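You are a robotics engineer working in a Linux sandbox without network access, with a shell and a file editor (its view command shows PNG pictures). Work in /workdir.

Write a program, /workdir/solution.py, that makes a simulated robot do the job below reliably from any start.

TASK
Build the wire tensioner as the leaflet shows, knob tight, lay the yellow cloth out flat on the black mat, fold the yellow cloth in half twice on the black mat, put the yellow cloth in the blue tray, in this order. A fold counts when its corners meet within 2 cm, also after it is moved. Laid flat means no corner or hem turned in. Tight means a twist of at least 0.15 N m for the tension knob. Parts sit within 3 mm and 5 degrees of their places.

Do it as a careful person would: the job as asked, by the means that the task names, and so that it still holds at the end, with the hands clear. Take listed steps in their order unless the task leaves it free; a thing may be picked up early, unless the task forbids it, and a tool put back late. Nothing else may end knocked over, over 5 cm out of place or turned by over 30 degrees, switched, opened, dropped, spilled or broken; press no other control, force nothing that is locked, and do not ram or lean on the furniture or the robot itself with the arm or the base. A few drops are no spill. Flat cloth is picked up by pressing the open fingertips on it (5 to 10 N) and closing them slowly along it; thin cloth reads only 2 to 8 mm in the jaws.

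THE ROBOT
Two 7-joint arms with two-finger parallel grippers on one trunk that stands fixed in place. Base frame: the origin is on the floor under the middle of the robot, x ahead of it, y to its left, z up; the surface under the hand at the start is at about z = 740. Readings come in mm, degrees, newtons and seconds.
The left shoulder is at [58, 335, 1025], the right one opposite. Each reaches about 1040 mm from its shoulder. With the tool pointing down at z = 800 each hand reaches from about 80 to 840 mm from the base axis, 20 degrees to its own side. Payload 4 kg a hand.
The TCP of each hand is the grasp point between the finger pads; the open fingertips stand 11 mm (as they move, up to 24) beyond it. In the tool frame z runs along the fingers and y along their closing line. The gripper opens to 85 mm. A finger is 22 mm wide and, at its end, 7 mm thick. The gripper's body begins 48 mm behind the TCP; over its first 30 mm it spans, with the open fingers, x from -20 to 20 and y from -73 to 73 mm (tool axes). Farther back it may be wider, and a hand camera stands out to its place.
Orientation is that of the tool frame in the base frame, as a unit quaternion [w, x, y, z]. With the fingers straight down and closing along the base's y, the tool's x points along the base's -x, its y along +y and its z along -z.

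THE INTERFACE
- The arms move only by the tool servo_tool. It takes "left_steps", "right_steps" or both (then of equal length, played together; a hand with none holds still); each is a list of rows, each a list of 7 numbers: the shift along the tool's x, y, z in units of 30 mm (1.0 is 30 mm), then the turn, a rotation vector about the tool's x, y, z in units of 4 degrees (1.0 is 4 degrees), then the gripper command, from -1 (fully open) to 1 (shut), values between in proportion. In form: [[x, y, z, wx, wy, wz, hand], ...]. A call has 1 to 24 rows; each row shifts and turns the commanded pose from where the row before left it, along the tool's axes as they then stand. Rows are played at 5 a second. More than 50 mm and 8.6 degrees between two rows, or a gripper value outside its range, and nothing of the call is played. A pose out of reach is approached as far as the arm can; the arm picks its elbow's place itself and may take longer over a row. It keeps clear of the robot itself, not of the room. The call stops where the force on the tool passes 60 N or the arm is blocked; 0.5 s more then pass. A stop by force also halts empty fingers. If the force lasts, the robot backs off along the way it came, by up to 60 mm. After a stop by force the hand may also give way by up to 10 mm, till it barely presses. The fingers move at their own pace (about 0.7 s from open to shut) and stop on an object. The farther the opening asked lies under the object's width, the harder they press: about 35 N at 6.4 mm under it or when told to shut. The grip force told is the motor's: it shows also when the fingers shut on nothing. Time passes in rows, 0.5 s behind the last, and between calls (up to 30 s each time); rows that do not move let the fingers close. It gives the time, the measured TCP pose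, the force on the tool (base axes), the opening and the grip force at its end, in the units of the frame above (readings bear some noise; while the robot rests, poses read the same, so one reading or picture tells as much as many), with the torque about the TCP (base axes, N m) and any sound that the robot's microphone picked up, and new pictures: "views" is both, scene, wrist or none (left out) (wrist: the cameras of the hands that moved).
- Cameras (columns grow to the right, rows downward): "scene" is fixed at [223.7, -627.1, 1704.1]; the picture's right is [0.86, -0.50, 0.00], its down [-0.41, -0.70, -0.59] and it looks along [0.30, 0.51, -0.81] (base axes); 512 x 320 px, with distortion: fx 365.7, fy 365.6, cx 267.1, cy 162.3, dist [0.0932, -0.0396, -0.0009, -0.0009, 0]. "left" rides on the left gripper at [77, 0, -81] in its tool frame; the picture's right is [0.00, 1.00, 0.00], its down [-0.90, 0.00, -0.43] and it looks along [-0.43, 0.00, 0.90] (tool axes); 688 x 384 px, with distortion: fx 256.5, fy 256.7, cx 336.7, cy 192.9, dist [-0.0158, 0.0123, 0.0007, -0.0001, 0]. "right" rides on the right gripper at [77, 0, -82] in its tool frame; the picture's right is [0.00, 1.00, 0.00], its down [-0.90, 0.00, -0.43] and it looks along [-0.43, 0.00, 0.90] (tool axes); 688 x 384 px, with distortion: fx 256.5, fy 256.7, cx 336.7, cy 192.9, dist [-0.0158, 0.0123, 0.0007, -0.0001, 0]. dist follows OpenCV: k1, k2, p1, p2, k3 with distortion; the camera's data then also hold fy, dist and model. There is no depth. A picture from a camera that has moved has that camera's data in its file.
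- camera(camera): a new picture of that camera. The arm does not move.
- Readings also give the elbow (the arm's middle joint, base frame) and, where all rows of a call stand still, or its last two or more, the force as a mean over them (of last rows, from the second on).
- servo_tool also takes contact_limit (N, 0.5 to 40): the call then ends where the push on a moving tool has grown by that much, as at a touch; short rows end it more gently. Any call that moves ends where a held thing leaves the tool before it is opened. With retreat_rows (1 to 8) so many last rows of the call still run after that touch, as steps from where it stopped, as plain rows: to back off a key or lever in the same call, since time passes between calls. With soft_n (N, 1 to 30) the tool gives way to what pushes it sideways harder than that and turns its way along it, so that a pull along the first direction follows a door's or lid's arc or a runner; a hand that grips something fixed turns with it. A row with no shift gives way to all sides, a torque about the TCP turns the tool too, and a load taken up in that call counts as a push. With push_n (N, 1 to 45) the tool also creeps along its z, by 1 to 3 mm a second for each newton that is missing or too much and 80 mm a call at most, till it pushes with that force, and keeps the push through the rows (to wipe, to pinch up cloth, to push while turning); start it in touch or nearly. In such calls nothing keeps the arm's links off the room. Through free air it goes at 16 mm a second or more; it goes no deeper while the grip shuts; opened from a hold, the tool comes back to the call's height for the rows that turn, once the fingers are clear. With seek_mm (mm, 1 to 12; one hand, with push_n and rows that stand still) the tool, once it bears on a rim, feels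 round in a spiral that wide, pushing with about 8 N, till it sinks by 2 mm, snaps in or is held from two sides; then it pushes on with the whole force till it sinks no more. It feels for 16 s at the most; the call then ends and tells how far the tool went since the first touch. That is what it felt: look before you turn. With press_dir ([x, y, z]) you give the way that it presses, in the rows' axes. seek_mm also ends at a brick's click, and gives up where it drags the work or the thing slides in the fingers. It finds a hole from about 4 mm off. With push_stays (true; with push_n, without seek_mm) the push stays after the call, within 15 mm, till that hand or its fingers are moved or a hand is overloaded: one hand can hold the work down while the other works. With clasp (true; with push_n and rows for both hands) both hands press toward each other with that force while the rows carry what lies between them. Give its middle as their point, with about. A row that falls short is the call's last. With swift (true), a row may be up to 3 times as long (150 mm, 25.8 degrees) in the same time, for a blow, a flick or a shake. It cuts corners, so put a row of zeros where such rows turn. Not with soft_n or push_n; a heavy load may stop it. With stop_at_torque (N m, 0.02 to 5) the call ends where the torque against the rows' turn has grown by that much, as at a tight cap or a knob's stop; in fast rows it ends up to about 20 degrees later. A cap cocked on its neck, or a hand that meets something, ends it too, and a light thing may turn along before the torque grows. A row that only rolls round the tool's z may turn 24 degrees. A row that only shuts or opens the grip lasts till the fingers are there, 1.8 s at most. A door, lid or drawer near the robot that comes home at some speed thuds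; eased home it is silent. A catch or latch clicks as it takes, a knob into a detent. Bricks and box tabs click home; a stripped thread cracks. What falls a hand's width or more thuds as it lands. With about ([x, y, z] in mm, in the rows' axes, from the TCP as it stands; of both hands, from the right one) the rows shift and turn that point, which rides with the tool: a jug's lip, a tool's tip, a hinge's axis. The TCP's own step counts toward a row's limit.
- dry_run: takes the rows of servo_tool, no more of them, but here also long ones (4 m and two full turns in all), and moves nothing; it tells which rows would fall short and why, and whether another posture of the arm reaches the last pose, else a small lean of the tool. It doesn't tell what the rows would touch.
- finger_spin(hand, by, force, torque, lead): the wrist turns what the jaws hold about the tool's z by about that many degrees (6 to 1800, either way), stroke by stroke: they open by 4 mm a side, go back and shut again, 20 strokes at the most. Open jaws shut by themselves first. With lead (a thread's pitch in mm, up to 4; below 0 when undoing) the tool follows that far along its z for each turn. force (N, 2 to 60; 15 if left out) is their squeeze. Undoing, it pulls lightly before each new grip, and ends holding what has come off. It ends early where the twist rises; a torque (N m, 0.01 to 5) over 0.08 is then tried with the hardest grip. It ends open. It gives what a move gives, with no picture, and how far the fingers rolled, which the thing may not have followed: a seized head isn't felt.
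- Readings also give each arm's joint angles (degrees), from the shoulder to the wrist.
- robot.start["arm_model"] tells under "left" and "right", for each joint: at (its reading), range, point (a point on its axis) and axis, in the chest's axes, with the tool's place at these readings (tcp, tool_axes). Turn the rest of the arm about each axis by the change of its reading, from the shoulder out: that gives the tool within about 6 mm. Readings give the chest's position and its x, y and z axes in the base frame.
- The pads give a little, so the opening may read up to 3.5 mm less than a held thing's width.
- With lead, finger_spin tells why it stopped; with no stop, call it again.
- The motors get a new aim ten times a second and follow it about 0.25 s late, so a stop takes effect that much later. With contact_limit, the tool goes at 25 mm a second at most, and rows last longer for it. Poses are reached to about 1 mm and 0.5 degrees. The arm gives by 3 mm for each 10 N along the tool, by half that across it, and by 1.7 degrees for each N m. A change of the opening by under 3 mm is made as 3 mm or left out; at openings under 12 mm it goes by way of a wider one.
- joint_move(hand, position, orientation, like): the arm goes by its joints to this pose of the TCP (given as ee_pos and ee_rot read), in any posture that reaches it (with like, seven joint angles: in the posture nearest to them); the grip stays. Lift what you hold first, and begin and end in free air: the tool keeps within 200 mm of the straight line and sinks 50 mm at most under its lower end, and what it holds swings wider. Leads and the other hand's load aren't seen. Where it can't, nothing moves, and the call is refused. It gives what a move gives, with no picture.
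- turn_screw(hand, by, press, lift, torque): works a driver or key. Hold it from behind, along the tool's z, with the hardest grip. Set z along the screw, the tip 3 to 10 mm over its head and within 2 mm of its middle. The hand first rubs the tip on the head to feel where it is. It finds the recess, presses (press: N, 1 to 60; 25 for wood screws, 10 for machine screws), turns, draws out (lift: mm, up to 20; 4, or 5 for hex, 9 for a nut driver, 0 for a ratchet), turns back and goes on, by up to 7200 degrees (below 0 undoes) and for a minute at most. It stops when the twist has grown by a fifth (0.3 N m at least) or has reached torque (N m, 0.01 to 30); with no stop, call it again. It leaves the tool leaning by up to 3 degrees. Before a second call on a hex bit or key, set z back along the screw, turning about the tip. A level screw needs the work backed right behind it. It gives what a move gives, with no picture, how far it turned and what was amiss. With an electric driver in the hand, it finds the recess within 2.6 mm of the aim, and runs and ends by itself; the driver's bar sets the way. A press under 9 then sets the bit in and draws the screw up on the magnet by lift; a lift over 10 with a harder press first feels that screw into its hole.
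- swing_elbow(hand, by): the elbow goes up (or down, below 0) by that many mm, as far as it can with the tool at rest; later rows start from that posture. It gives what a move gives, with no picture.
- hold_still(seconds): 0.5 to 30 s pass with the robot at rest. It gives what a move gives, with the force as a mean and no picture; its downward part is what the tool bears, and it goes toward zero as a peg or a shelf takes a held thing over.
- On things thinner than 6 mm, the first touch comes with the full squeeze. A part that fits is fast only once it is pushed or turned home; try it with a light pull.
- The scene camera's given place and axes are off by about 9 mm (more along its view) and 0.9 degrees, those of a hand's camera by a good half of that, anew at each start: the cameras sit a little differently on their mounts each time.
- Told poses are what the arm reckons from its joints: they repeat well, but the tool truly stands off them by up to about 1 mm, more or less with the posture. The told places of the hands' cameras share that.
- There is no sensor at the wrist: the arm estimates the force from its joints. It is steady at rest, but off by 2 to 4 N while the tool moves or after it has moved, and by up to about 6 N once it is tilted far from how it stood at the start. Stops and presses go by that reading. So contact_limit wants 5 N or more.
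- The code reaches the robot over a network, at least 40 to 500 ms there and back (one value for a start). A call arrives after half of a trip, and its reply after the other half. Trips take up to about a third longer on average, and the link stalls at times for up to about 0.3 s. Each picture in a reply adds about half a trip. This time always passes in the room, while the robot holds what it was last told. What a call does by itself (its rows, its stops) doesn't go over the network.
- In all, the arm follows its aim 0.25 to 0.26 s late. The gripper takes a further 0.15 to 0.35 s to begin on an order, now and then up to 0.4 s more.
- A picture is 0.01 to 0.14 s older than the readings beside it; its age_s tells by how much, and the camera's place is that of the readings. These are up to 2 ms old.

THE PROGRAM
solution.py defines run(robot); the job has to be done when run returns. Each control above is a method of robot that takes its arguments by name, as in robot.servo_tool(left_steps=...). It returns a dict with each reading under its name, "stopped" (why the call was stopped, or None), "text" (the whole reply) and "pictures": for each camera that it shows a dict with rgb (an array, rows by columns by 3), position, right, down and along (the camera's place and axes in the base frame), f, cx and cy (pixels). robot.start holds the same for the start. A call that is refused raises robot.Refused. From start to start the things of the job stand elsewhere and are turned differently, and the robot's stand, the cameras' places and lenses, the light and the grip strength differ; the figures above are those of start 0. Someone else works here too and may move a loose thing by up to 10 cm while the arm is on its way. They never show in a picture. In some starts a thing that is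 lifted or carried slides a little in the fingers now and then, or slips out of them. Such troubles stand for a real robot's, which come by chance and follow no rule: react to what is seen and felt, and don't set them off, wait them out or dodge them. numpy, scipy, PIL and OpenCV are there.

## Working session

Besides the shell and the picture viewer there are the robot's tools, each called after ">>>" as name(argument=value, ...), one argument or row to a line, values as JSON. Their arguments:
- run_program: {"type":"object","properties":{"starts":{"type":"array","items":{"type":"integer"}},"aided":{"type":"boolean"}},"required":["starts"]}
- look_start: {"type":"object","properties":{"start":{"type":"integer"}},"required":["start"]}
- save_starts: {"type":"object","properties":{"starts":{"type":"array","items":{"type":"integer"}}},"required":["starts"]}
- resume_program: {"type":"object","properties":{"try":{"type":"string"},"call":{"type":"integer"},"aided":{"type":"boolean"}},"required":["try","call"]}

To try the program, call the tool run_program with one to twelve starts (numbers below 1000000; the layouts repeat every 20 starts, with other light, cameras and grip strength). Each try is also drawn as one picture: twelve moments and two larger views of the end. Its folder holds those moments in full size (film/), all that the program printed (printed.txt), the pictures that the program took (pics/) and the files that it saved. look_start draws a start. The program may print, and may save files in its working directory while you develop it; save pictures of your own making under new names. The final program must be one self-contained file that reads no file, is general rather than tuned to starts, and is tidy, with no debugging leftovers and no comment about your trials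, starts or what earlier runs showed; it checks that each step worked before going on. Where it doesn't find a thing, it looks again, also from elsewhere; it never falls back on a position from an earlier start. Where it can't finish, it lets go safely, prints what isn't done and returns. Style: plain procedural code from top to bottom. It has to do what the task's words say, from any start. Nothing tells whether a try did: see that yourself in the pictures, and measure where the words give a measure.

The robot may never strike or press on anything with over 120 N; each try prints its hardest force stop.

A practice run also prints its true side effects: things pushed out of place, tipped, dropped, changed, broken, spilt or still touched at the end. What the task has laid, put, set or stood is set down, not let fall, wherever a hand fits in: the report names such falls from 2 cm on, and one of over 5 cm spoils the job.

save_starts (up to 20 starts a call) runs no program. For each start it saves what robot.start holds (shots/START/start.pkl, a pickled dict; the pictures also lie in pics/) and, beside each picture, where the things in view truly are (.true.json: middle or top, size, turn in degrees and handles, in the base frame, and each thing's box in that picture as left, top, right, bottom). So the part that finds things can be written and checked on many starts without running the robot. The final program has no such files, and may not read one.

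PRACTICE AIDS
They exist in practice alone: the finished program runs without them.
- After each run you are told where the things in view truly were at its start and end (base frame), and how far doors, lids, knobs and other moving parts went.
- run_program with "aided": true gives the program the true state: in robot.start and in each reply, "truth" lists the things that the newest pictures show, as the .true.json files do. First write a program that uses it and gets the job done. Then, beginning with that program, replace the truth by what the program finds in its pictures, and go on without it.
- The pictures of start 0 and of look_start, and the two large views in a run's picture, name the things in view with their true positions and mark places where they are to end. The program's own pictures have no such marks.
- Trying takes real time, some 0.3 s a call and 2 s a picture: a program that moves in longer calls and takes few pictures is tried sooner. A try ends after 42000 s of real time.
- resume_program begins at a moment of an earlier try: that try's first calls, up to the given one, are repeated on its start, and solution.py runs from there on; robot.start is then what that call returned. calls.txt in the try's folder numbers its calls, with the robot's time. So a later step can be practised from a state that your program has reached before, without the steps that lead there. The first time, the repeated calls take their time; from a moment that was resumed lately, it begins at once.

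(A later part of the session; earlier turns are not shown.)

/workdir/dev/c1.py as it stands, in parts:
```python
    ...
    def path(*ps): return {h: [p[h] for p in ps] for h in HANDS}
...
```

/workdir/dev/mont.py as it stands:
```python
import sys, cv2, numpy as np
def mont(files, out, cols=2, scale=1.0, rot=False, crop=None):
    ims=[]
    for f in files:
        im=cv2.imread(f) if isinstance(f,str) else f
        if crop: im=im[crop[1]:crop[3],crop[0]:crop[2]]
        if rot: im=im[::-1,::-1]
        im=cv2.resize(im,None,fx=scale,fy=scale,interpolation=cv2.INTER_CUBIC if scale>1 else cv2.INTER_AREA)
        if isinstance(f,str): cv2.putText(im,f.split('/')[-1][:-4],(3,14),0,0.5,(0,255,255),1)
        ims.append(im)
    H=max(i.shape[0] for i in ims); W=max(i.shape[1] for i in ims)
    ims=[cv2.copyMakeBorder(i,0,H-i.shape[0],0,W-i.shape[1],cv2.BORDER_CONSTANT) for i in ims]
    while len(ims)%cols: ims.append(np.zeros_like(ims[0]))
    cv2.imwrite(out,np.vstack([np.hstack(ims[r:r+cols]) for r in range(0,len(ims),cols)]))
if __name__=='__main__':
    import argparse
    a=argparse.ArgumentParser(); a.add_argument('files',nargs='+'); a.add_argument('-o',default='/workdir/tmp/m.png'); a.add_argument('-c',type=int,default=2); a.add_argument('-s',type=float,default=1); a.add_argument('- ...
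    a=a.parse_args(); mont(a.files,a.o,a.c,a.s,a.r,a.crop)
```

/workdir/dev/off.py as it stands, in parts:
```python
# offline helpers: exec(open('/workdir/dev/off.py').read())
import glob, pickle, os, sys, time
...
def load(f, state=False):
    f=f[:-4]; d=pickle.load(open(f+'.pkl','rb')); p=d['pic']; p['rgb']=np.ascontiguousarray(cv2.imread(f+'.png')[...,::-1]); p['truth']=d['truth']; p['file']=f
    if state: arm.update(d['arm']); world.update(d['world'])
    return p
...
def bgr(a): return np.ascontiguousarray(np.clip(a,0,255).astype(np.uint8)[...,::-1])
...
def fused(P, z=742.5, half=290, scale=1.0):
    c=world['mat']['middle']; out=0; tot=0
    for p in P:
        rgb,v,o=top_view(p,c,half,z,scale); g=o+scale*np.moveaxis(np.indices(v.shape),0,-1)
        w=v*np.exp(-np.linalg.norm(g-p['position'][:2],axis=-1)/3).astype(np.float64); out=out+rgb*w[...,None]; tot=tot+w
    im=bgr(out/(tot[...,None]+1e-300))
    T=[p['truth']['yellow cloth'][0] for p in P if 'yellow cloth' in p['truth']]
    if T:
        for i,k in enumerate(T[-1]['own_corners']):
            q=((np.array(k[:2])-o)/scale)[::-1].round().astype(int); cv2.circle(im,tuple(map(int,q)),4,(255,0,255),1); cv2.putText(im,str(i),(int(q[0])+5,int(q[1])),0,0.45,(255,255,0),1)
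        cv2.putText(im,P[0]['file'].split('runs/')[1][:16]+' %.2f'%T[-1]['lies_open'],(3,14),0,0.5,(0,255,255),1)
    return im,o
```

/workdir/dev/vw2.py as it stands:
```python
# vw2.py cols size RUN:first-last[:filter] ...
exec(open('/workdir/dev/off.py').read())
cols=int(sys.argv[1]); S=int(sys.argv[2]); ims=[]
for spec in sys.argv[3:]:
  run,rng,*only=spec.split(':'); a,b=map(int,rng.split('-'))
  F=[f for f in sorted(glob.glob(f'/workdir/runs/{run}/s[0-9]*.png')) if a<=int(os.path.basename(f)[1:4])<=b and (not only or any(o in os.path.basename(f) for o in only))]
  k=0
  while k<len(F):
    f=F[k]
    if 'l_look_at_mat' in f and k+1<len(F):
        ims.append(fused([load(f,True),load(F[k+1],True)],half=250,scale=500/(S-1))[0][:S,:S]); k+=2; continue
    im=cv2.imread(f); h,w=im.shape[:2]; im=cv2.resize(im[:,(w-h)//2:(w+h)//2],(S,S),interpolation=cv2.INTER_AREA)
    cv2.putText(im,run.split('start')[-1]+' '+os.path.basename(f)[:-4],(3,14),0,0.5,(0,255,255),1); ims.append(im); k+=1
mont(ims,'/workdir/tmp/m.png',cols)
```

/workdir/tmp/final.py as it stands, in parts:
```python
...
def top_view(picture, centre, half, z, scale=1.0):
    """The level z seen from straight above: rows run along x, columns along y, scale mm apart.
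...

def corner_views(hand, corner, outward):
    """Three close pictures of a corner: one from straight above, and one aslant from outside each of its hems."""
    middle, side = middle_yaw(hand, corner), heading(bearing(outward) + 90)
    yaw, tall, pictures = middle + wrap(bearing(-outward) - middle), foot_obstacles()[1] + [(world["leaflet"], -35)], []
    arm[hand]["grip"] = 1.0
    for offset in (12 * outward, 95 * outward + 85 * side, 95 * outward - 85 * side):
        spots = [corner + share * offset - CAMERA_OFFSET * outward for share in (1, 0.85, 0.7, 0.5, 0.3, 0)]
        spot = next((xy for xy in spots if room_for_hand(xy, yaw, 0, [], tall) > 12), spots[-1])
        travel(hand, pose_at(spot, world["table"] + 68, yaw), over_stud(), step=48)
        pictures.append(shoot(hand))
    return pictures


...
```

```bash
cd /workdir/dev; python3 ep.py 101 103 104 105 107 | grep -v "^.. B" | cut -c1-230; grep -c "no room for ear" ../runs/110_start*/log.txt | tr '\n' ' '
```

```text
76 T 27 T(3:29) 41 D(2:20,0:29) 48 H(1:59,0:30) 92 R(2:54,3:56) 85 R(2:49,3:60) 81 R(1:61,0:57) 98 P 100  FLAT 191
77 F 29 T(1:185) 28 T(1:24) 49 D(1:27,3:21) 51 H(1:27,0:60) 74 R(3:57,0:59) 99  FLAT 208
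78 T 26 T(3:45) T(0:427) 39 T(2:46) 40 T(1:64) 34 H(1:61,2:54) 59 H(2:57,3:18) 84 R(2:61,1:56) 99 P 100  FLAT 261
79 T 26 T(2:47)  TROUBLE 177
81 T 26 T(2:37) 45 T(0:81) 38 T(1:55) 48 H(0:58,2:60) 54 H(0:25,1:59) 88 R(2:56,1:59) 97 <e3 in5 z15> <e0 in-3 z16> 97 P 100  FLAT 300
83 F 75 R(2:54,1:59) 99  FLAT 50
84 T 25 T(3:48) 43 T(2:24) 38 D(2:24,0:26) 55 H(1:57,0:24) 96 <e3 in-0 z23> 99 R(2:55,3:54) 98 P 100  FLAT 235
86 T 26 T(3:47) 48 H(0:57,3:57) 99 P 100  FLAT 103
87 T 25 T(1:56) 35 T(0:131) 47 H(1:58,3:61) 48 H(2:8,3:56) 77 R(2:10,1:12) 80 R(3:56,0:59) 98 P 100  FLAT 241
89 T 30 T(3:53) 36 T(1:21) 41 D(1:10,3:118) 37 D(1:10,3:106) 36 T(2:22) 39 D(2:29,0:27) 54 H(1:60,0:29) 76 R(1:58,2:58) 99  FLAT 273
90 T 28 T(0:53) T(1:65) T(0:316) 39 H(0:58,3:54) 81 R(0:57,1:58) 93 R(2:58,1:58) 94 P 99 P 99 <e3 in27 z0> 99 <e3 in13 z0> R(0:56,1:61) 94 R(1:56,2:60) 95 R(0:60,3:34) 95 P 99 <e3 in11 z0> 98 <e3 in10 z0> R(1:56,2:59) 94 R(1:58,0:
91 T 27 T(1:23) T(1:30) T(1:44) T(3:334) 37 T(0:24) 42 D(0:28,2:24) 53 H(0:29,1:36) 79 H(0:55,3:51) 88 H(0:54,1:66) 89 R(3:40,2:58) 94 <e1 in14 z0> 95 P 98 P 100  FLAT 415
92 F 27 T(3:183) 23 T(3:130) 20 T(3:19) 42 T(0:23) 54 D(0:24,2:25) 55 H(3:19,2:31) 94 <e3 in18 z1> 96 <e3 in20 z0> 59 H(0:29,1:59) 94 <e3 in-2 z6> 99 R(3:49,2:53) 98 H(0:56,1:60) 97 P 100 P 100 R(0:56,1:58) 100  FLAT 551
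93 F 28 T(1:180) 24 T(2:24) 40 D(2:27,0:27) 60 H(3:46,0:54) 80 R(3:56,0:59) 95 P 100  FLAT 225
94 F 26 T(3:169) 22 T(1:128) 24 T(1:166) 21 T(1:12) 32 T(1:108) 38 T(0:25) 46 D(0:23,2:27) 43 H(1:61,2:23) 82 H(0:56,1:42) 93 <e1 in32 z0> 93 R(3:55,2:56) 95 <e1 in28 z0> 97 R(0:56,3:56) 95 P 100  FLAT 555
95 F 28 T(1:111) 24 T(3:109) 21 T(3:121) 41 T(0:21) 52 D(0:22,2:25) 52 H(0:21,1:63) 29 T(2:65) 31 T(3:33) 27 T(3:54) 34 T(0:39) 29 T(2:25) 34 D(2:28,0:27) 52 H(1:57,0:50) 37 D(2:27,0:24) 50 H(1:58,0:24) 68 H(1:56,2:54) 97 <e3 in11
97 T 27 T(1:46) 42 T(0:82) 32 T(0:19) 36 T(2:19) 43 D(2:10,0:26) 44 H(3:58,1:13) 77 H(2:58,1:59) 76 R(2:56,3:60) 92 <e1 in29 z0> 93 <e1 in29 z0> R(3:39,0:57) 91 <e1 in27 z0> 95 <e1 in16 z0> <e3 in9 z0> 84 R(2:55,3:55) 96 R(0:55,3:
98 T 28 T(2:48) T(0:307) 33 T(1:51) 46 D(2:44,1:23) 62 H(2:54,1:63) 98 P 100  FLAT 201
99 T 26 T(1:51) T(0:279) 29 T(0:26) 42 D(0:23,2:17) 51 H(0:20,1:60) 89 H(3:40,0:20) 87 R(2:49,1:55) 96 P 98 P 100  FLAT 281
00 T 29 T(3:27) T(1:26) T(1:20) T(1:13) T(1:20) T(1:34) 36 H(3:38,0:54) 48 T(1:24) 46 D(1:26,3:22) 48 H(2:59,3:24) 78 R(1:59,2:56) 98  FLAT 337
00 F 28 T(2:191) 23 T(1:134) 28 T(3:99) 31 T(2:26) 38 D(2:27,0:22) 52 H(3:33,0:19) 93 R(2:54,3:61) 97 H(1:61,0:56) 99 P 100  FLAT 325
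04 F 28 T(3:185) 23 T(1:88) 45 D(2:56,0:26) 63 H(1:58,0:21) 76 R(1:59,2:55) 97 P 100  FLAT 205
07 F 28 T(3:183) 19 T(2:137) 26 T(2:94) 21 T(3:86) 33 T(0:25) 50 D(0:25,2:28) 53 H(0:35,1:60) 79 R(3:40,2:55) 88 P 91 P 100 R(0:60,1:59) 96 P 100 P 100 <e3 in15 z0> 100 <e3 in3 z0> 100 <e3 in1 z0> 100 R(1:58,2:58) 99 <e3 in12 z0> 
07 F 28 T(3:176) 22 T(1:15) 22 T(3:155) 23 T(3:116) 42 T(0:25) 38 D(0:32,2:25) 55 H(3:56,2:50) 83 H(0:57,3:34) 83 R(0:56,3:32) 81 H(3:37,2:54) 79 T(2:20) 46 D(2:32,0:31) 54 T(0:26) 50 D(2:31,0:24) 53 T(2:22) 44 D(2:25,0:37) 51 H(2
08 T 28 T(1:51) T(1:37) 28 T(1:121) 36 T(3:103) 45 T(0:27) 45 D(0:30,2:27) 45 H(0:30,1:27) 85 R(2:57,3:61) 19 T(2:26) T(2:21) T(2:9) T(2:4) T(2:5) T(2:11) T(2:19) T(2:25)  TROUBLE 539
../runs/110_start112/log.txt:0 ../runs/110_start113/log.txt:5 ../runs/110_start114/log.txt:0 ../runs/110_start115/log.txt:0 ../runs/110_start116/log.txt:0 ../runs/110_start117/log.txt:0 ../runs/110_start118/log.txt:0 ../runs/110_start119/log.txt:0 ../runs/110_start120/log.txt:0 ../runs/110_start121/log.txt:0 ../runs/110_start122/log.txt:0 ../runs/110_start123/log.txt:0 
```

```bash
cd /workdir/dev; grep "choice\|no room" ../runs/110_start113/log.txt | cut -c1-110 | tail -32; python3 vw2.py 7 240 110_start113:229-262:look_at_mat 110_start112:168-290:look_at_mat
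```

```text
[949|1661|s122] choice 0.79 0 0.36 False (True, 89, np.float64(-1.0), 340.0, True)
[986|1735|s124] choice 0.85 0 0.71 False (True, 6, np.float64(1.0), 300.0, True)
[1068|1860|s141] no room for ear
[1083|1869|s147] no room for ear
[1098|1879|s153] no room for ear
[1113|1889|s159] no room for ear
[1128|1899|s165] no room for ear
[1156|1933|s177] choice 1.01 0 0.88 False (True, 0, np.float64(-1.0), 300.0, True)
[1379|2322|s218] choice 0.26 0 0.04 False None
[1413|2382|s220] choice 0.33 0 0.23 False None
[1444|2438|s222] choice 0.32 0 None False None
[1475|2499|s224] choice 0.36 0 0.19 False None
[1510|2562|s226] choice 0.39 0 0.13 False None
[1540|2615|s228] choice 0.38 0 0.11 True (False, 41, np.float64(1.0), 240, False)
[1573|2688|s230] choice 0.42 0 0.13 False (True, 42, np.float64(-1.0), 340.0, False)
[1607|2777|s232] choice 0.66 0 0.4 False (True, 79, np.float64(1.0), 340.0, False)
[1642|2851|s234] choice 0.81 0 0.16 False (True, 85, np.float64(1.0), 340.0, False)
[1675|2947|s236] choice 0.78 1 0.11 False (True, -85, np.float64(1.0), 340.0, False)
[1728|3046|s238] choice 0.78 2 0.16 False (True, 0, np.float64(-1.0), 340.0, False)
[1749|3086|s240] choice 0.78 3 0.14 False (True, 2, np.float64(-1.0), 340.0, False)
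[1781|3139|s242] choice 0.45 0 None True (False, 56, np.float64(1.0), 240, False)
[1810|3207|s244] choice 0.48 0 None False None
[1841|3255|s246] choice 0.38 0 None True (False, 58, np.float64(1.0), 240, False)
[1872|3322|s248] choice 0.42 0 None False None
[1928|3433|s250] choice 0.41 0 0.09 True (False, 59, np.float64(1.0), 240, False)
[1962|3510|s252] choice 0.51 0 None False None
[1995|3566|s254] choice 0.41 0 0.04 True (False, 64, np.float64(1.0), 240, False)
[2026|3639|s256] choice 0.4 1 None False None
[2054|3693|s258] choice 0.35 0 0.31 True (False, 55, np.float64(1.0), 240, False)
[2084|3765|s260] choice 0.42 0 None False None
[2113|3817|s262] choice 0.34 0 None True (False, 37, np.float64(1.0), 240, False)
[2142|3888|s264] choice 0.51 0 0.36 False (True, -27, np.float64(-1.0), 300.0, False)
```

View /workdir/tmp/m.png

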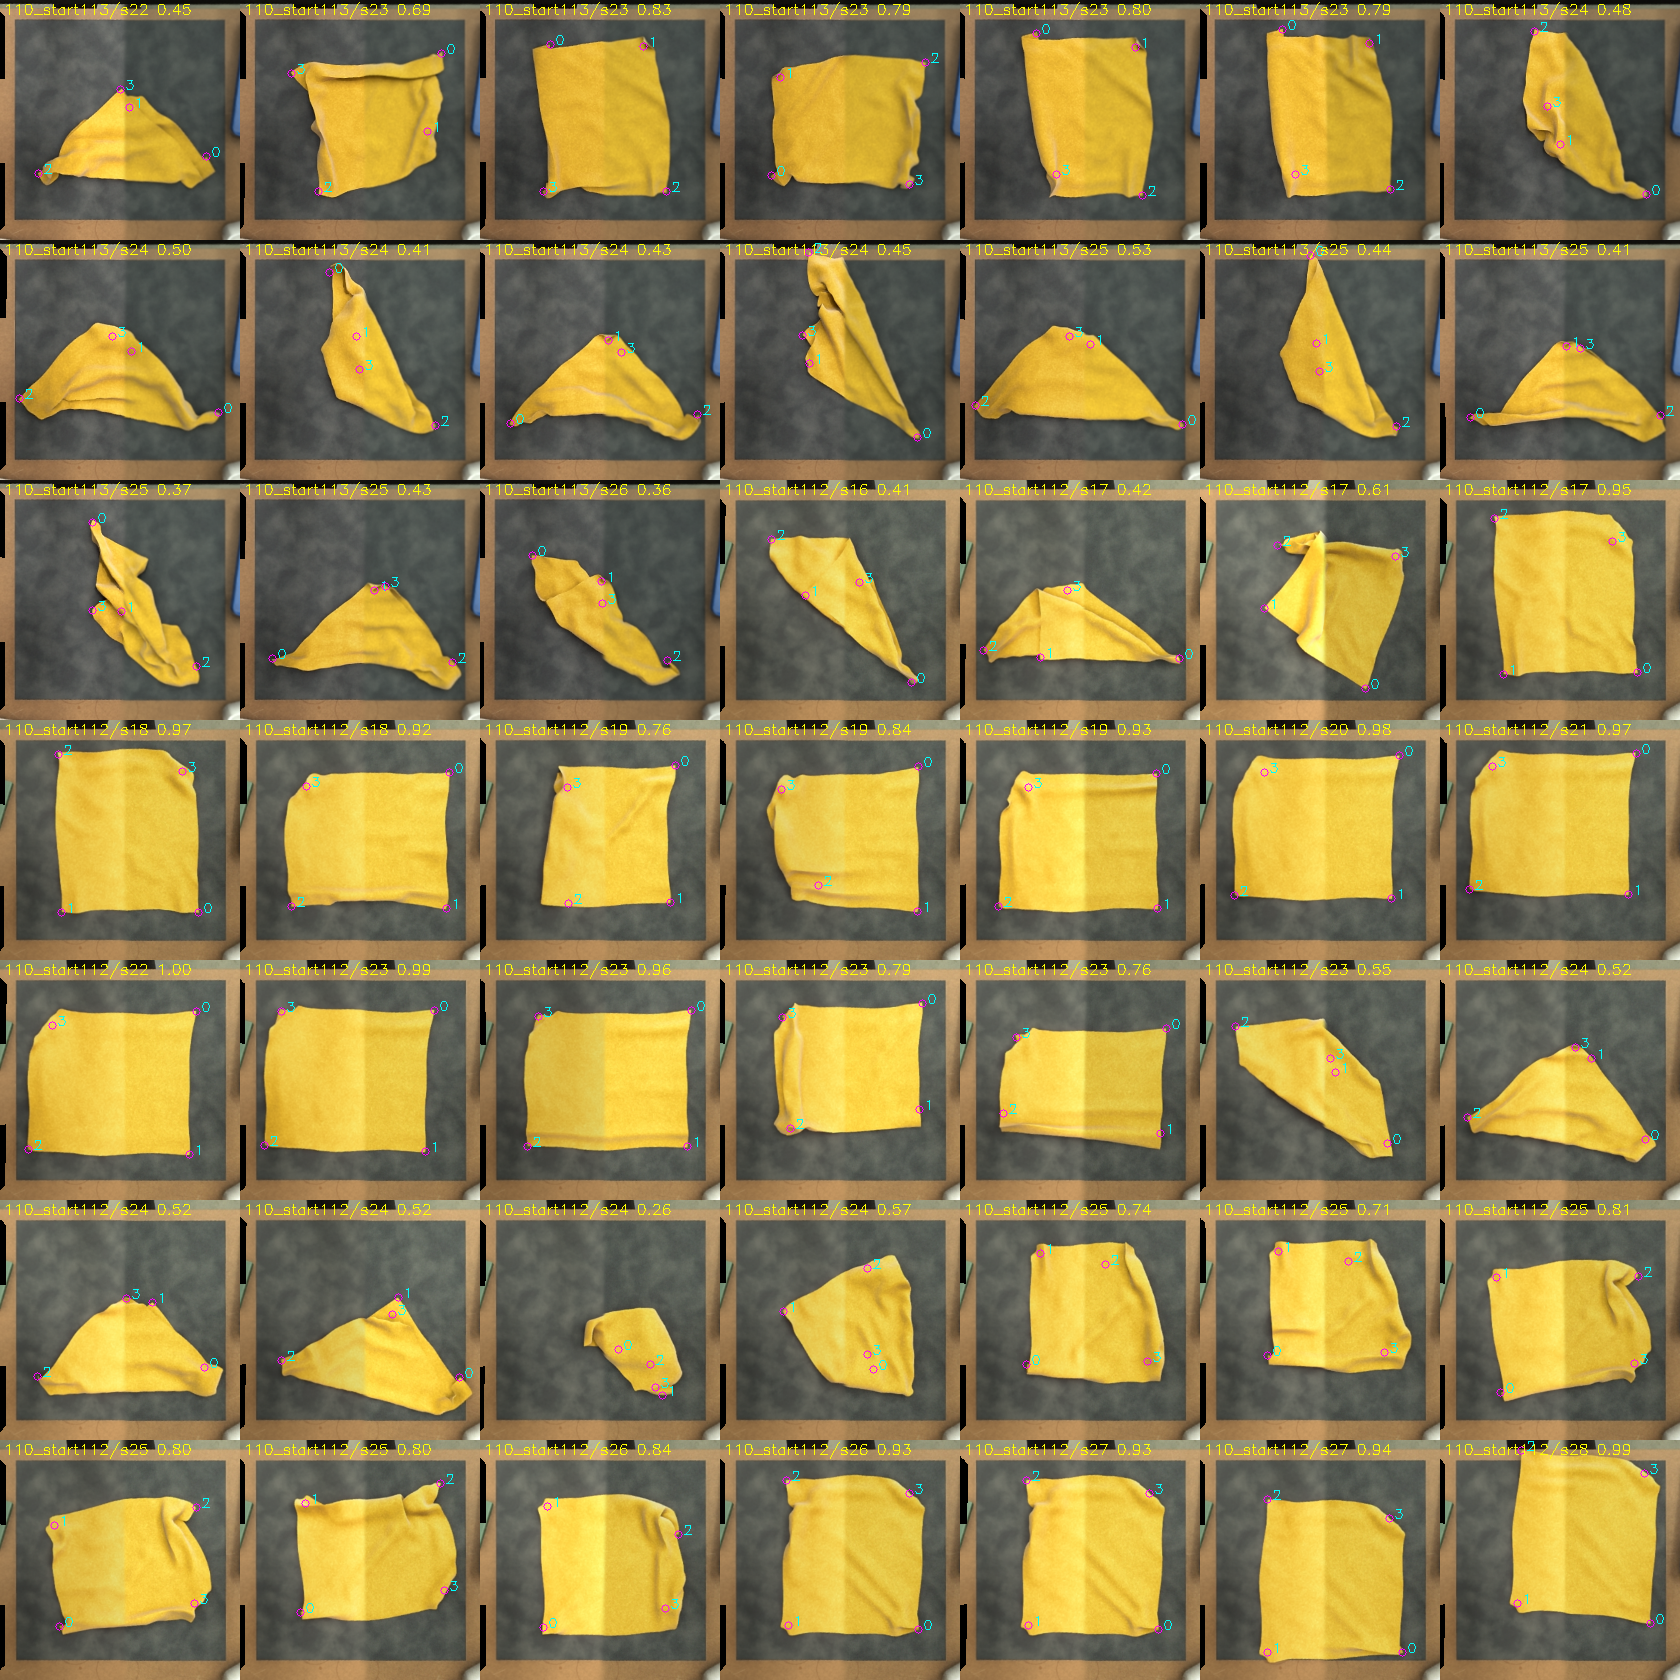

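```bash
cd /workdir/dev; grep -v "flat?" ../runs/110_start112/log.txt | tail -42 | cut -c1-190; ls ../runs/110_start112/s2[7-9]*.png | xargs -n1 basename | tr '\n' ' '
```

```text
[2138|3755|s262] choice 0.82 3 0.05 False (True, 89, np.float64(1.0), 340.0, False)
[2149|3773|s262] pinched [('left', 2.4, array([592., -62., 769.,  85.,  -0.,  -0.])), ('right', 2.8, array([421., -68., 768., -99.,   0.,   0.]))]
[2157|3801|s262] taut 86 88 152 [(np.float64(-3.6), 2.4), (np.float64(5.7), 2.8)]
[2157|3801|s262] span 291 340.0 340.0
[2173|3842|s264] VIEW [[639, 212, 743], [632, -60, 743], [328, -64, 743], [355, 193, 743]] 0.93 763.0 [85.2, 84.8]
[2173|3842|s264] true open 0.93 top 21 short [28, 36, 42, 55]
[2177|3844|s266] corner 1 own 1 missing 10.9 in 13 z 0
[2180|3846|s267] corner 3 own 3 missing 35.8 in 2 z 0
[2190|3853|s269] down corner [-12, -2, 1] hand [0, 0, 4] gap 56.0 opp [-386, -30] 0.93
[2195|3860|s269] nip 0.0
[2195|3860|s270] nipped corner [-13, -3, 1] hand [0, 0, 4] gap 0.0 opp [-386, -30] 0.93
[2199|3865|s271] risen corner [-13, -3, 1] hand [23, 0, 36] gap 44.8 opp [-386, -30] 0.93
[2202|3868|s273] VIEW [[639, 212, 743], [631, -60, 743], [328, -64, 743], [355, 193, 743]] 0.93 763.0 [85.2, 84.8]
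[2202|3868|s273] true open 0.93 top 21 short [28, 37, 42, 55]
[2206|3870|s275] corner 1 own 1 missing 10.9 in 13 z 0
[2210|3873|s276] corner 3 own 3 missing 34.4 in 3 z 0
[2210|3873|s277] pull [np.False_, np.True_]
[2221|3892|s277] drawn [array([-2.2, -0.2,  5.9]), array([-2.5,  1.6,  5.2])] [array([58.7, 64. ]), array([46.9, 67.5])]
[2224|3896|s279] VIEW [[688, 221, 743], [688, -62, 743], [368, -61, 743], [407, 193, 743]] 0.94 758.0 [85.2, 84.8]
[2224|3896|s279] true open 0.94 top 16 short [17, 20, 43, 58]
[2228|3899|s281] corner 1 own 1 missing 12.8 in 13 z 0
[2232|3901|s282] corner 3 own 3 missing 22.9 in 3 z 0
[2232|3902|s283] pull [np.False_]
[2246|3931|s283] drawn [array([ 1. , -3.8,  6.6]), array([-1.3,  2.5,  5.3])] [array([134. ,  18.7]), array([121.9,  22.4])]
[2249|3936|s285] VIEW [[626, 237, 743], [584, -40, 743], [265, -32, 741], [313, 224, 743]] 0.99 755.0 [85.2, 85.2]
[2249|3936|s285] true open 0.99 top 13 short [20, 21, 40, 27]
[2252|3938|s287] corner 1 own 1 missing 11.7 in 14 z 0
[2256|3940|s288] corner 3 own 3 missing 19.3 in 5 z 0
[2272|3958|s289] edge 2.0
[2279|3975|s291] risen corner [-149, -10, 12] hand [-163, -2, 36] gap 45.2 opp [-389, -47] 0.84
[2284|3980|s292] down corner [-148, -10, 12] hand [-161, -1, 5] gap 56.0 opp [-389, -47] 0.84
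[2290|3989|s292] nip 1.2
[2290|3990|s293] nipped corner [-161, -9, 17] hand [-161, 0, 9] gap 1.2 opp [-389, -47] 0.85
[2299|4002|s294] risen corner [13, -6, 2] hand [23, -1, 37] gap 45.2 opp [-386, -47] 0.98
[2317|4019|s294] edge 2.4
[2325|4038|s296] risen corner [-165, 17, 17] hand [-171, 1, 38] gap 45.6 opp [-404, -37] 0.75
[2329|4043|s297] down corner [-166, 18, 18] hand [-176, 0, 5] gap 56.4 opp [-404, -37] 0.75
[2365|4104|s297] nip 4.0
[2365|4106|s298] nipped corner [-175, 12, 10] hand [-176, 0, 9] gap 4.0 opp [-396, -34] 0.75
[2374|4127|s299] risen corner [23, 8, 12] hand [22, 0, 37] gap 45.2 opp [-218, 35] 0.51
[2374|4127|s299] TROUBLE time cap
[2382|4130|s299] DONE ['lay the cloth out flat', 'fold the cloth twice', 'put the cloth in the tray']
s270_r_nipped.png s271_r_risen.png s272_l_look_at_mat.png s273_r_look_at_mat.png s274_l_ears_of.png s275_r_ears_of.png s276_l_ears_of.png s277_r_ears_of.png s278_l_look_at_mat.png s279_r_look_at_mat.png s280_l_ears_of.png s281_r_ears_of.png s282_l_ears_of.png s283_r_ears_of.png s284_l_look_at_mat.png s285_r_look_at_mat.png s286_l_ears_of.png s287_r_ears_of.png s288_l_ears_of.png s289_r_ears_of.png s290_r_edge.png s291_r_risen.png s292_r_down.png s293_r_nipped.png s294_r_risen.png s295_l_edge.png s296_l_risen.png s297_l_down.png s298_l_nipped.png s299_l_risen.png 
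```

```bash
cd /workdir/dev; cat > t5.py <<'E'
exec(open('/workdir/dev/off.py').read())
ims=[]
for s,ns,(a,b),h in ((123,(205,206,207,208,213,214,225,226),(0,1),110),(112,(175,176,219,220),(3,3),70)):
  for n in ns:
    f=glob.glob(f'/workdir/runs/110_start{s}/s{n:03d}_*.png')[0]
    p=load(f,True); c=np.array(p['truth']['yellow cloth'][0]['own_corners']); m=(c[a]+c[b])/2
    rgb,v,o=top_view(p,m,h,745,2*h/380); im=bgr(rgb)[:380,:380]; cv2.putText(im,f[-24:],(3,14),0,0.5,(0,255,255),1); ims.append(im)
mont(ims,'/workdir/tmp/m.png',4)
E
python3 t5.py
```

```text
(no output)
```

View /workdir/tmp/m.png

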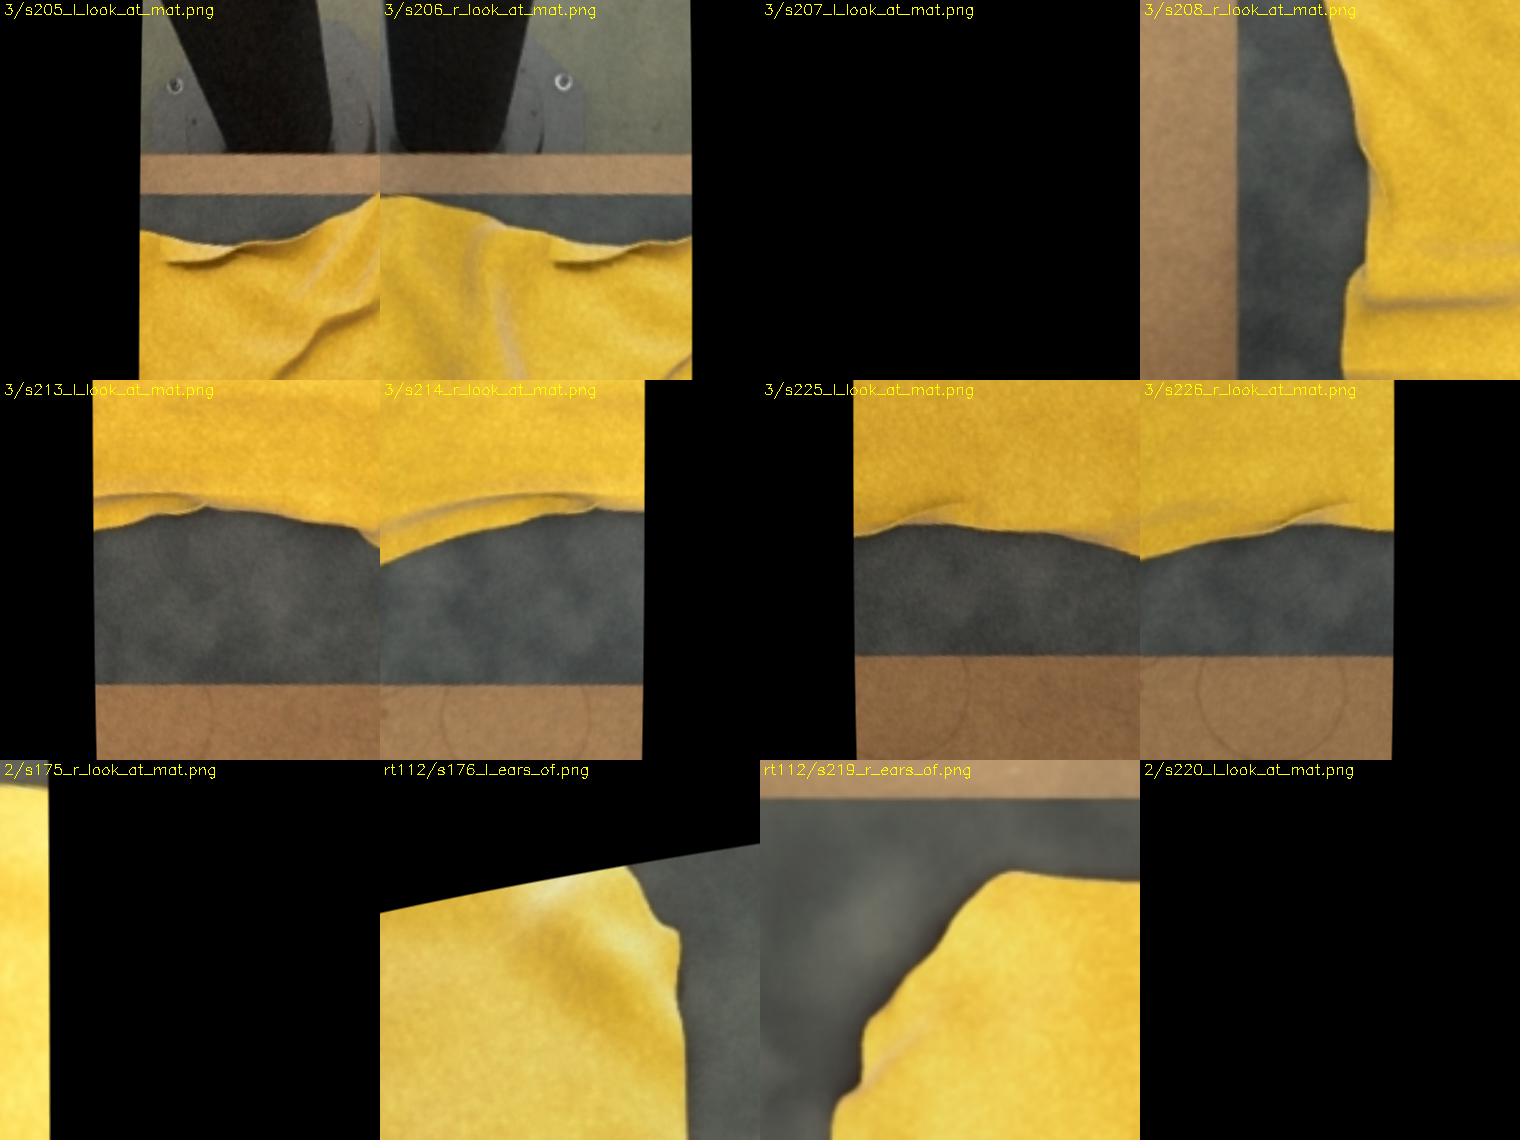

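```bash
cd /workdir/dev; cat > t6.py <<'E'
exec(open('/workdir/dev/off.py').read())
ims=[]
for s,n0 in ((113,82),(117,215),(118,159),(120,261),(115,242),(122,80)):
    F=[f for f in sorted(glob.glob(f'/workdir/runs/110_start{s}/s[0-9]*.png')) if n0+4<int(os.path.basename(f)[1:4])<n0+24]
    k=[i for i,f in enumerate(F) if 'opened' in f][0]
    both=[f for f in F if 'both' in f][0]
    cv=[f for f in F[k:] if 'corner_views' in f][:3]
    for f in [both,F[k],F[k+2]]+cv[1:]:
        im=cv2.imread(f)[:330,150:530].copy(); cv2.putText(im,f[-26:-4],(3,14),0,0.5,(0,255,255),1); ims.append(im)
mont(ims,'/workdir/tmp/m.png',5)
E
python3 t6.py; for a in "113 82" "117 215" "118 159" "120 261" "115 242" "122 80"; do set -- $a; grep -E "\] (shut|both|over|lean|opened|FOLD2) " ../runs/110_start$1/log.txt | awk -F'[][|]' -v n=$2 '{s=substr($4,2)+0; if (s>n && s<n+20) print}' | sed 's/^\[[^]]*\] //; s/ \[[0-9, -]*\] / /' | cut -c1-130; echo; done
```

```text
shut [[0, 2, 2], [-45, -313, 29], [-46, -311, 26]] tip [[25, -20, 21], [24, -18, 18]] max 319 open 0.42 top 862.0 gap [2.8, 2.3]
both [[0, 1, 3], [-10, -61, 55], [-12, -63, 53]] tip [[25, 1, 27], [22, -1, 25]] max 83 open 0.24 top 804.0 gap [2.8, 2.3]
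over [[0, 1, 3], [-10, -61, 55], [-12, -63, 53]] tip [[25, 1, 27], [22, -1, 25]] max 83 open 0.24 top 804.0 gap [2.8, 35.2]
lean [[-1, 0, 3], [-12, -32, 36], [-14, -34, 35]] tip [[24, 6, 26], [22, 5, 25]] max 50 open 0.24 top 785.0 gap [2.8, 35.2]
opened [[0, 1, 2], [-1, -18, 34], [-14, -18, 39]] tip [[34, 7, 22], [21, 8, 27]] max 45 open 0.24 top 786.0 gap [29.9, 35.2]
FOLD2 [[0, 1, 2], [2, 14, 1], [-22, 4, 30]] tip [[113, 341, -260], [90, 330, -231]] max 38 open 0.26 top 786.0 gap [85.1, 85.1]

shut [[4, 3, 2], [-27, -312, 29], [-30, -311, 26]] tip [[28, -19, 22], [26, -19, 19]] max 317 open 0.43 top 862.0 gap [4.2, 2.7]
both [[3, 2, 2], [-8, -59, 56], [-10, -60, 55]] tip [[25, 0, 28], [24, -1, 27]] max 83 open 0.25 top 802.0 gap [2.7, 2.7]
over [[3, 2, 2], [-7, -59, 56], [-9, -60, 55]] tip [[26, 1, 29], [24, -1, 28]] max 83 open 0.25 top 803.0 gap [2.7, 35.0]
lean [[3, 2, 3], [-8, -36, 37], [-10, -37, 37]] tip [[25, 7, 27], [24, 5, 27]] max 53 open 0.25 top 788.0 gap [2.7, 35.0]
opened [[3, 2, 2], [-13, -16, 47], [-19, -35, 42]] tip [[21, 12, 36], [15, -8, 31]] max 59 open 0.25 top 790.0 gap [30.0, 35.0]

shut [[1, 0, 4], [8, -313, 37], [7, -305, 25]] tip [[28, -25, 29], [26, -17, 17]] max 315 open 0.42 top 862.0 gap [3.6, 2.7]
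both [[2, 0, 4], [-12, -61, 64], [-11, -62, 53]] tip [[24, 1, 38], [25, -1, 27]] max 89 open 0.25 top 807.0 gap [3.2, 2.7]
over [[2, 0, 4], [-11, -60, 64], [-11, -62, 53]] tip [[25, 1, 37], [25, -1, 26]] max 89 open 0.25 top 807.0 gap [3.2, 35.5]
lean [[1, 0, 3], [-12, -30, 46], [-11, -34, 36]] tip [[24, 8, 36], [25, 4, 26]] max 56 open 0.25 top 791.0 gap [3.2, 35.5]
opened [[2, 0, 4], [-1, -50, 45], [-5, -56, 39]] tip [[24, -3, 33], [21, -9, 27]] max 68 open 0.24 top 792.0 gap [30.4, 35.5]
FOLD2 [[1, 1, 3], [-1, -42, 43], [-4, -46, 35]] tip [[31, 257, -216], [28, 254, -224]] max 60 open 0.25 top 788.0 gap [85.2, 85.2]

shut [[6, 4, 5], [-45, -301, 24], [-42, -303, 21]] tip [[26, -13, 16], [28, -16, 13]] max 311 open 0.42 top 859.0 gap [4.1, 2.4]
both [[4, 6, 6], [-8, -54, 47], [-7, -56, 50]] tip [[25, 1, 19], [26, -1, 22]] max 77 open 0.25 top 800.0 gap [3.2, 2.4]
over [[4, 6, 6], [-8, -54, 47], [-7, -56, 50]] tip [[25, 1, 20], [26, -1, 23]] max 77 open 0.25 top 801.0 gap [3.2, 35.2]
lean [[2, 5, 6], [-4, -35, 30], [-3, -36, 33]] tip [[25, 4, 20], [26, 4, 23]] max 49 open 0.25 top 786.0 gap [3.2, 35.2]
opened [[3, 5, 6], [-7, -15, 39], [0, -22, 32]] tip [[20, 14, 28], [27, 7, 21]] max 42 open 0.27 top 783.0 gap [30.4, 35.2]
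FOLD2 [[3, 5, 2], [1, 3, 3], [2, -12, 22]] tip [[-4, 296, -257], [-2, 281, -238]] max 26 open 0.28 top 767.0 gap [85.2, 85.2]

shut [[1, 1, 1], [-5, -317, 31], [-8, -311, 24]] tip [[29, -21, 22], [26, -16, 15]] max 319 open 0.41 top 862.0 gap [2.8, 2.8]
both [[1, 1, 1], [-7, -60, 59], [-10, -61, 51]] tip [[28, 0, 31], [25, -1, 23]] max 85 open 0.27 top 803.0 gap [2.4, 2.8]
over [[2, 1, 1], [-6, -60, 59], [-9, -61, 52]] tip [[28, 0, 31], [25, -1, 24]] max 85 open 0.27 top 804.0 gap [2.4, 34.6]
lean [[2, 1, 1], [-3, -32, 39], [-5, -34, 32]] tip [[28, 7, 30], [25, 4, 23]] max 51 open 0.27 top 797.0 gap [2.4, 34.6]
opened [[1, 2, 1], [-2, -7, 39], [-7, -16, 40]] tip [[28, 20, 27], [24, 11, 28]] max 44 open 0.27 top 784.0 gap [30.4, 34.6]
FOLD2 [[1, 2, 1], [3, 12, 5], [-4, -4, 20]] tip [[80, 310, -254], [73, 293, -239]] max 23 open 0.28 top 774.0 gap [85.0, 85.0]

shut [[4, 0, 2], [-41, -315, 27], [-43, -310, 21]] tip [[25, -23, 24], [23, -18, 18]] max 320 open 0.43 top 863.0 gap [3.2, 2.8]
both [[2, -1, 3], [-11, -62, 54], [-12, -63, 48]] tip [[25, 0, 31], [24, -1, 25]] max 83 open 0.25 top 803.0 gap [2.8, 2.8]
over [[2, -1, 3], [-11, -61, 54], [-12, -62, 48]] tip [[25, 1, 32], [24, -1, 26]] max 82 open 0.25 top 803.0 gap [2.8, 34.8]
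lean [[2, -1, 3], [-11, -29, 39], [-12, -32, 34]] tip [[26, 7, 30], [24, 4, 25]] max 50 open 0.25 top 788.0 gap [2.8, 34.8]
opened [[3, -1, 3], [-9, 1, 36], [-6, -17, 26]] tip [[27, 23, 28], [30, 6, 18]] max 37 open 0.27 top 784.0 gap [30.4, 34.8]
FOLD2 [[2, -1, 2], [-2, 14, 10], [-1, -9, 5]] tip [[7, 327, -250], [8, 304, -255]] max 24 open 0.28 top 771.0 gap [84.8, 85.2]
```

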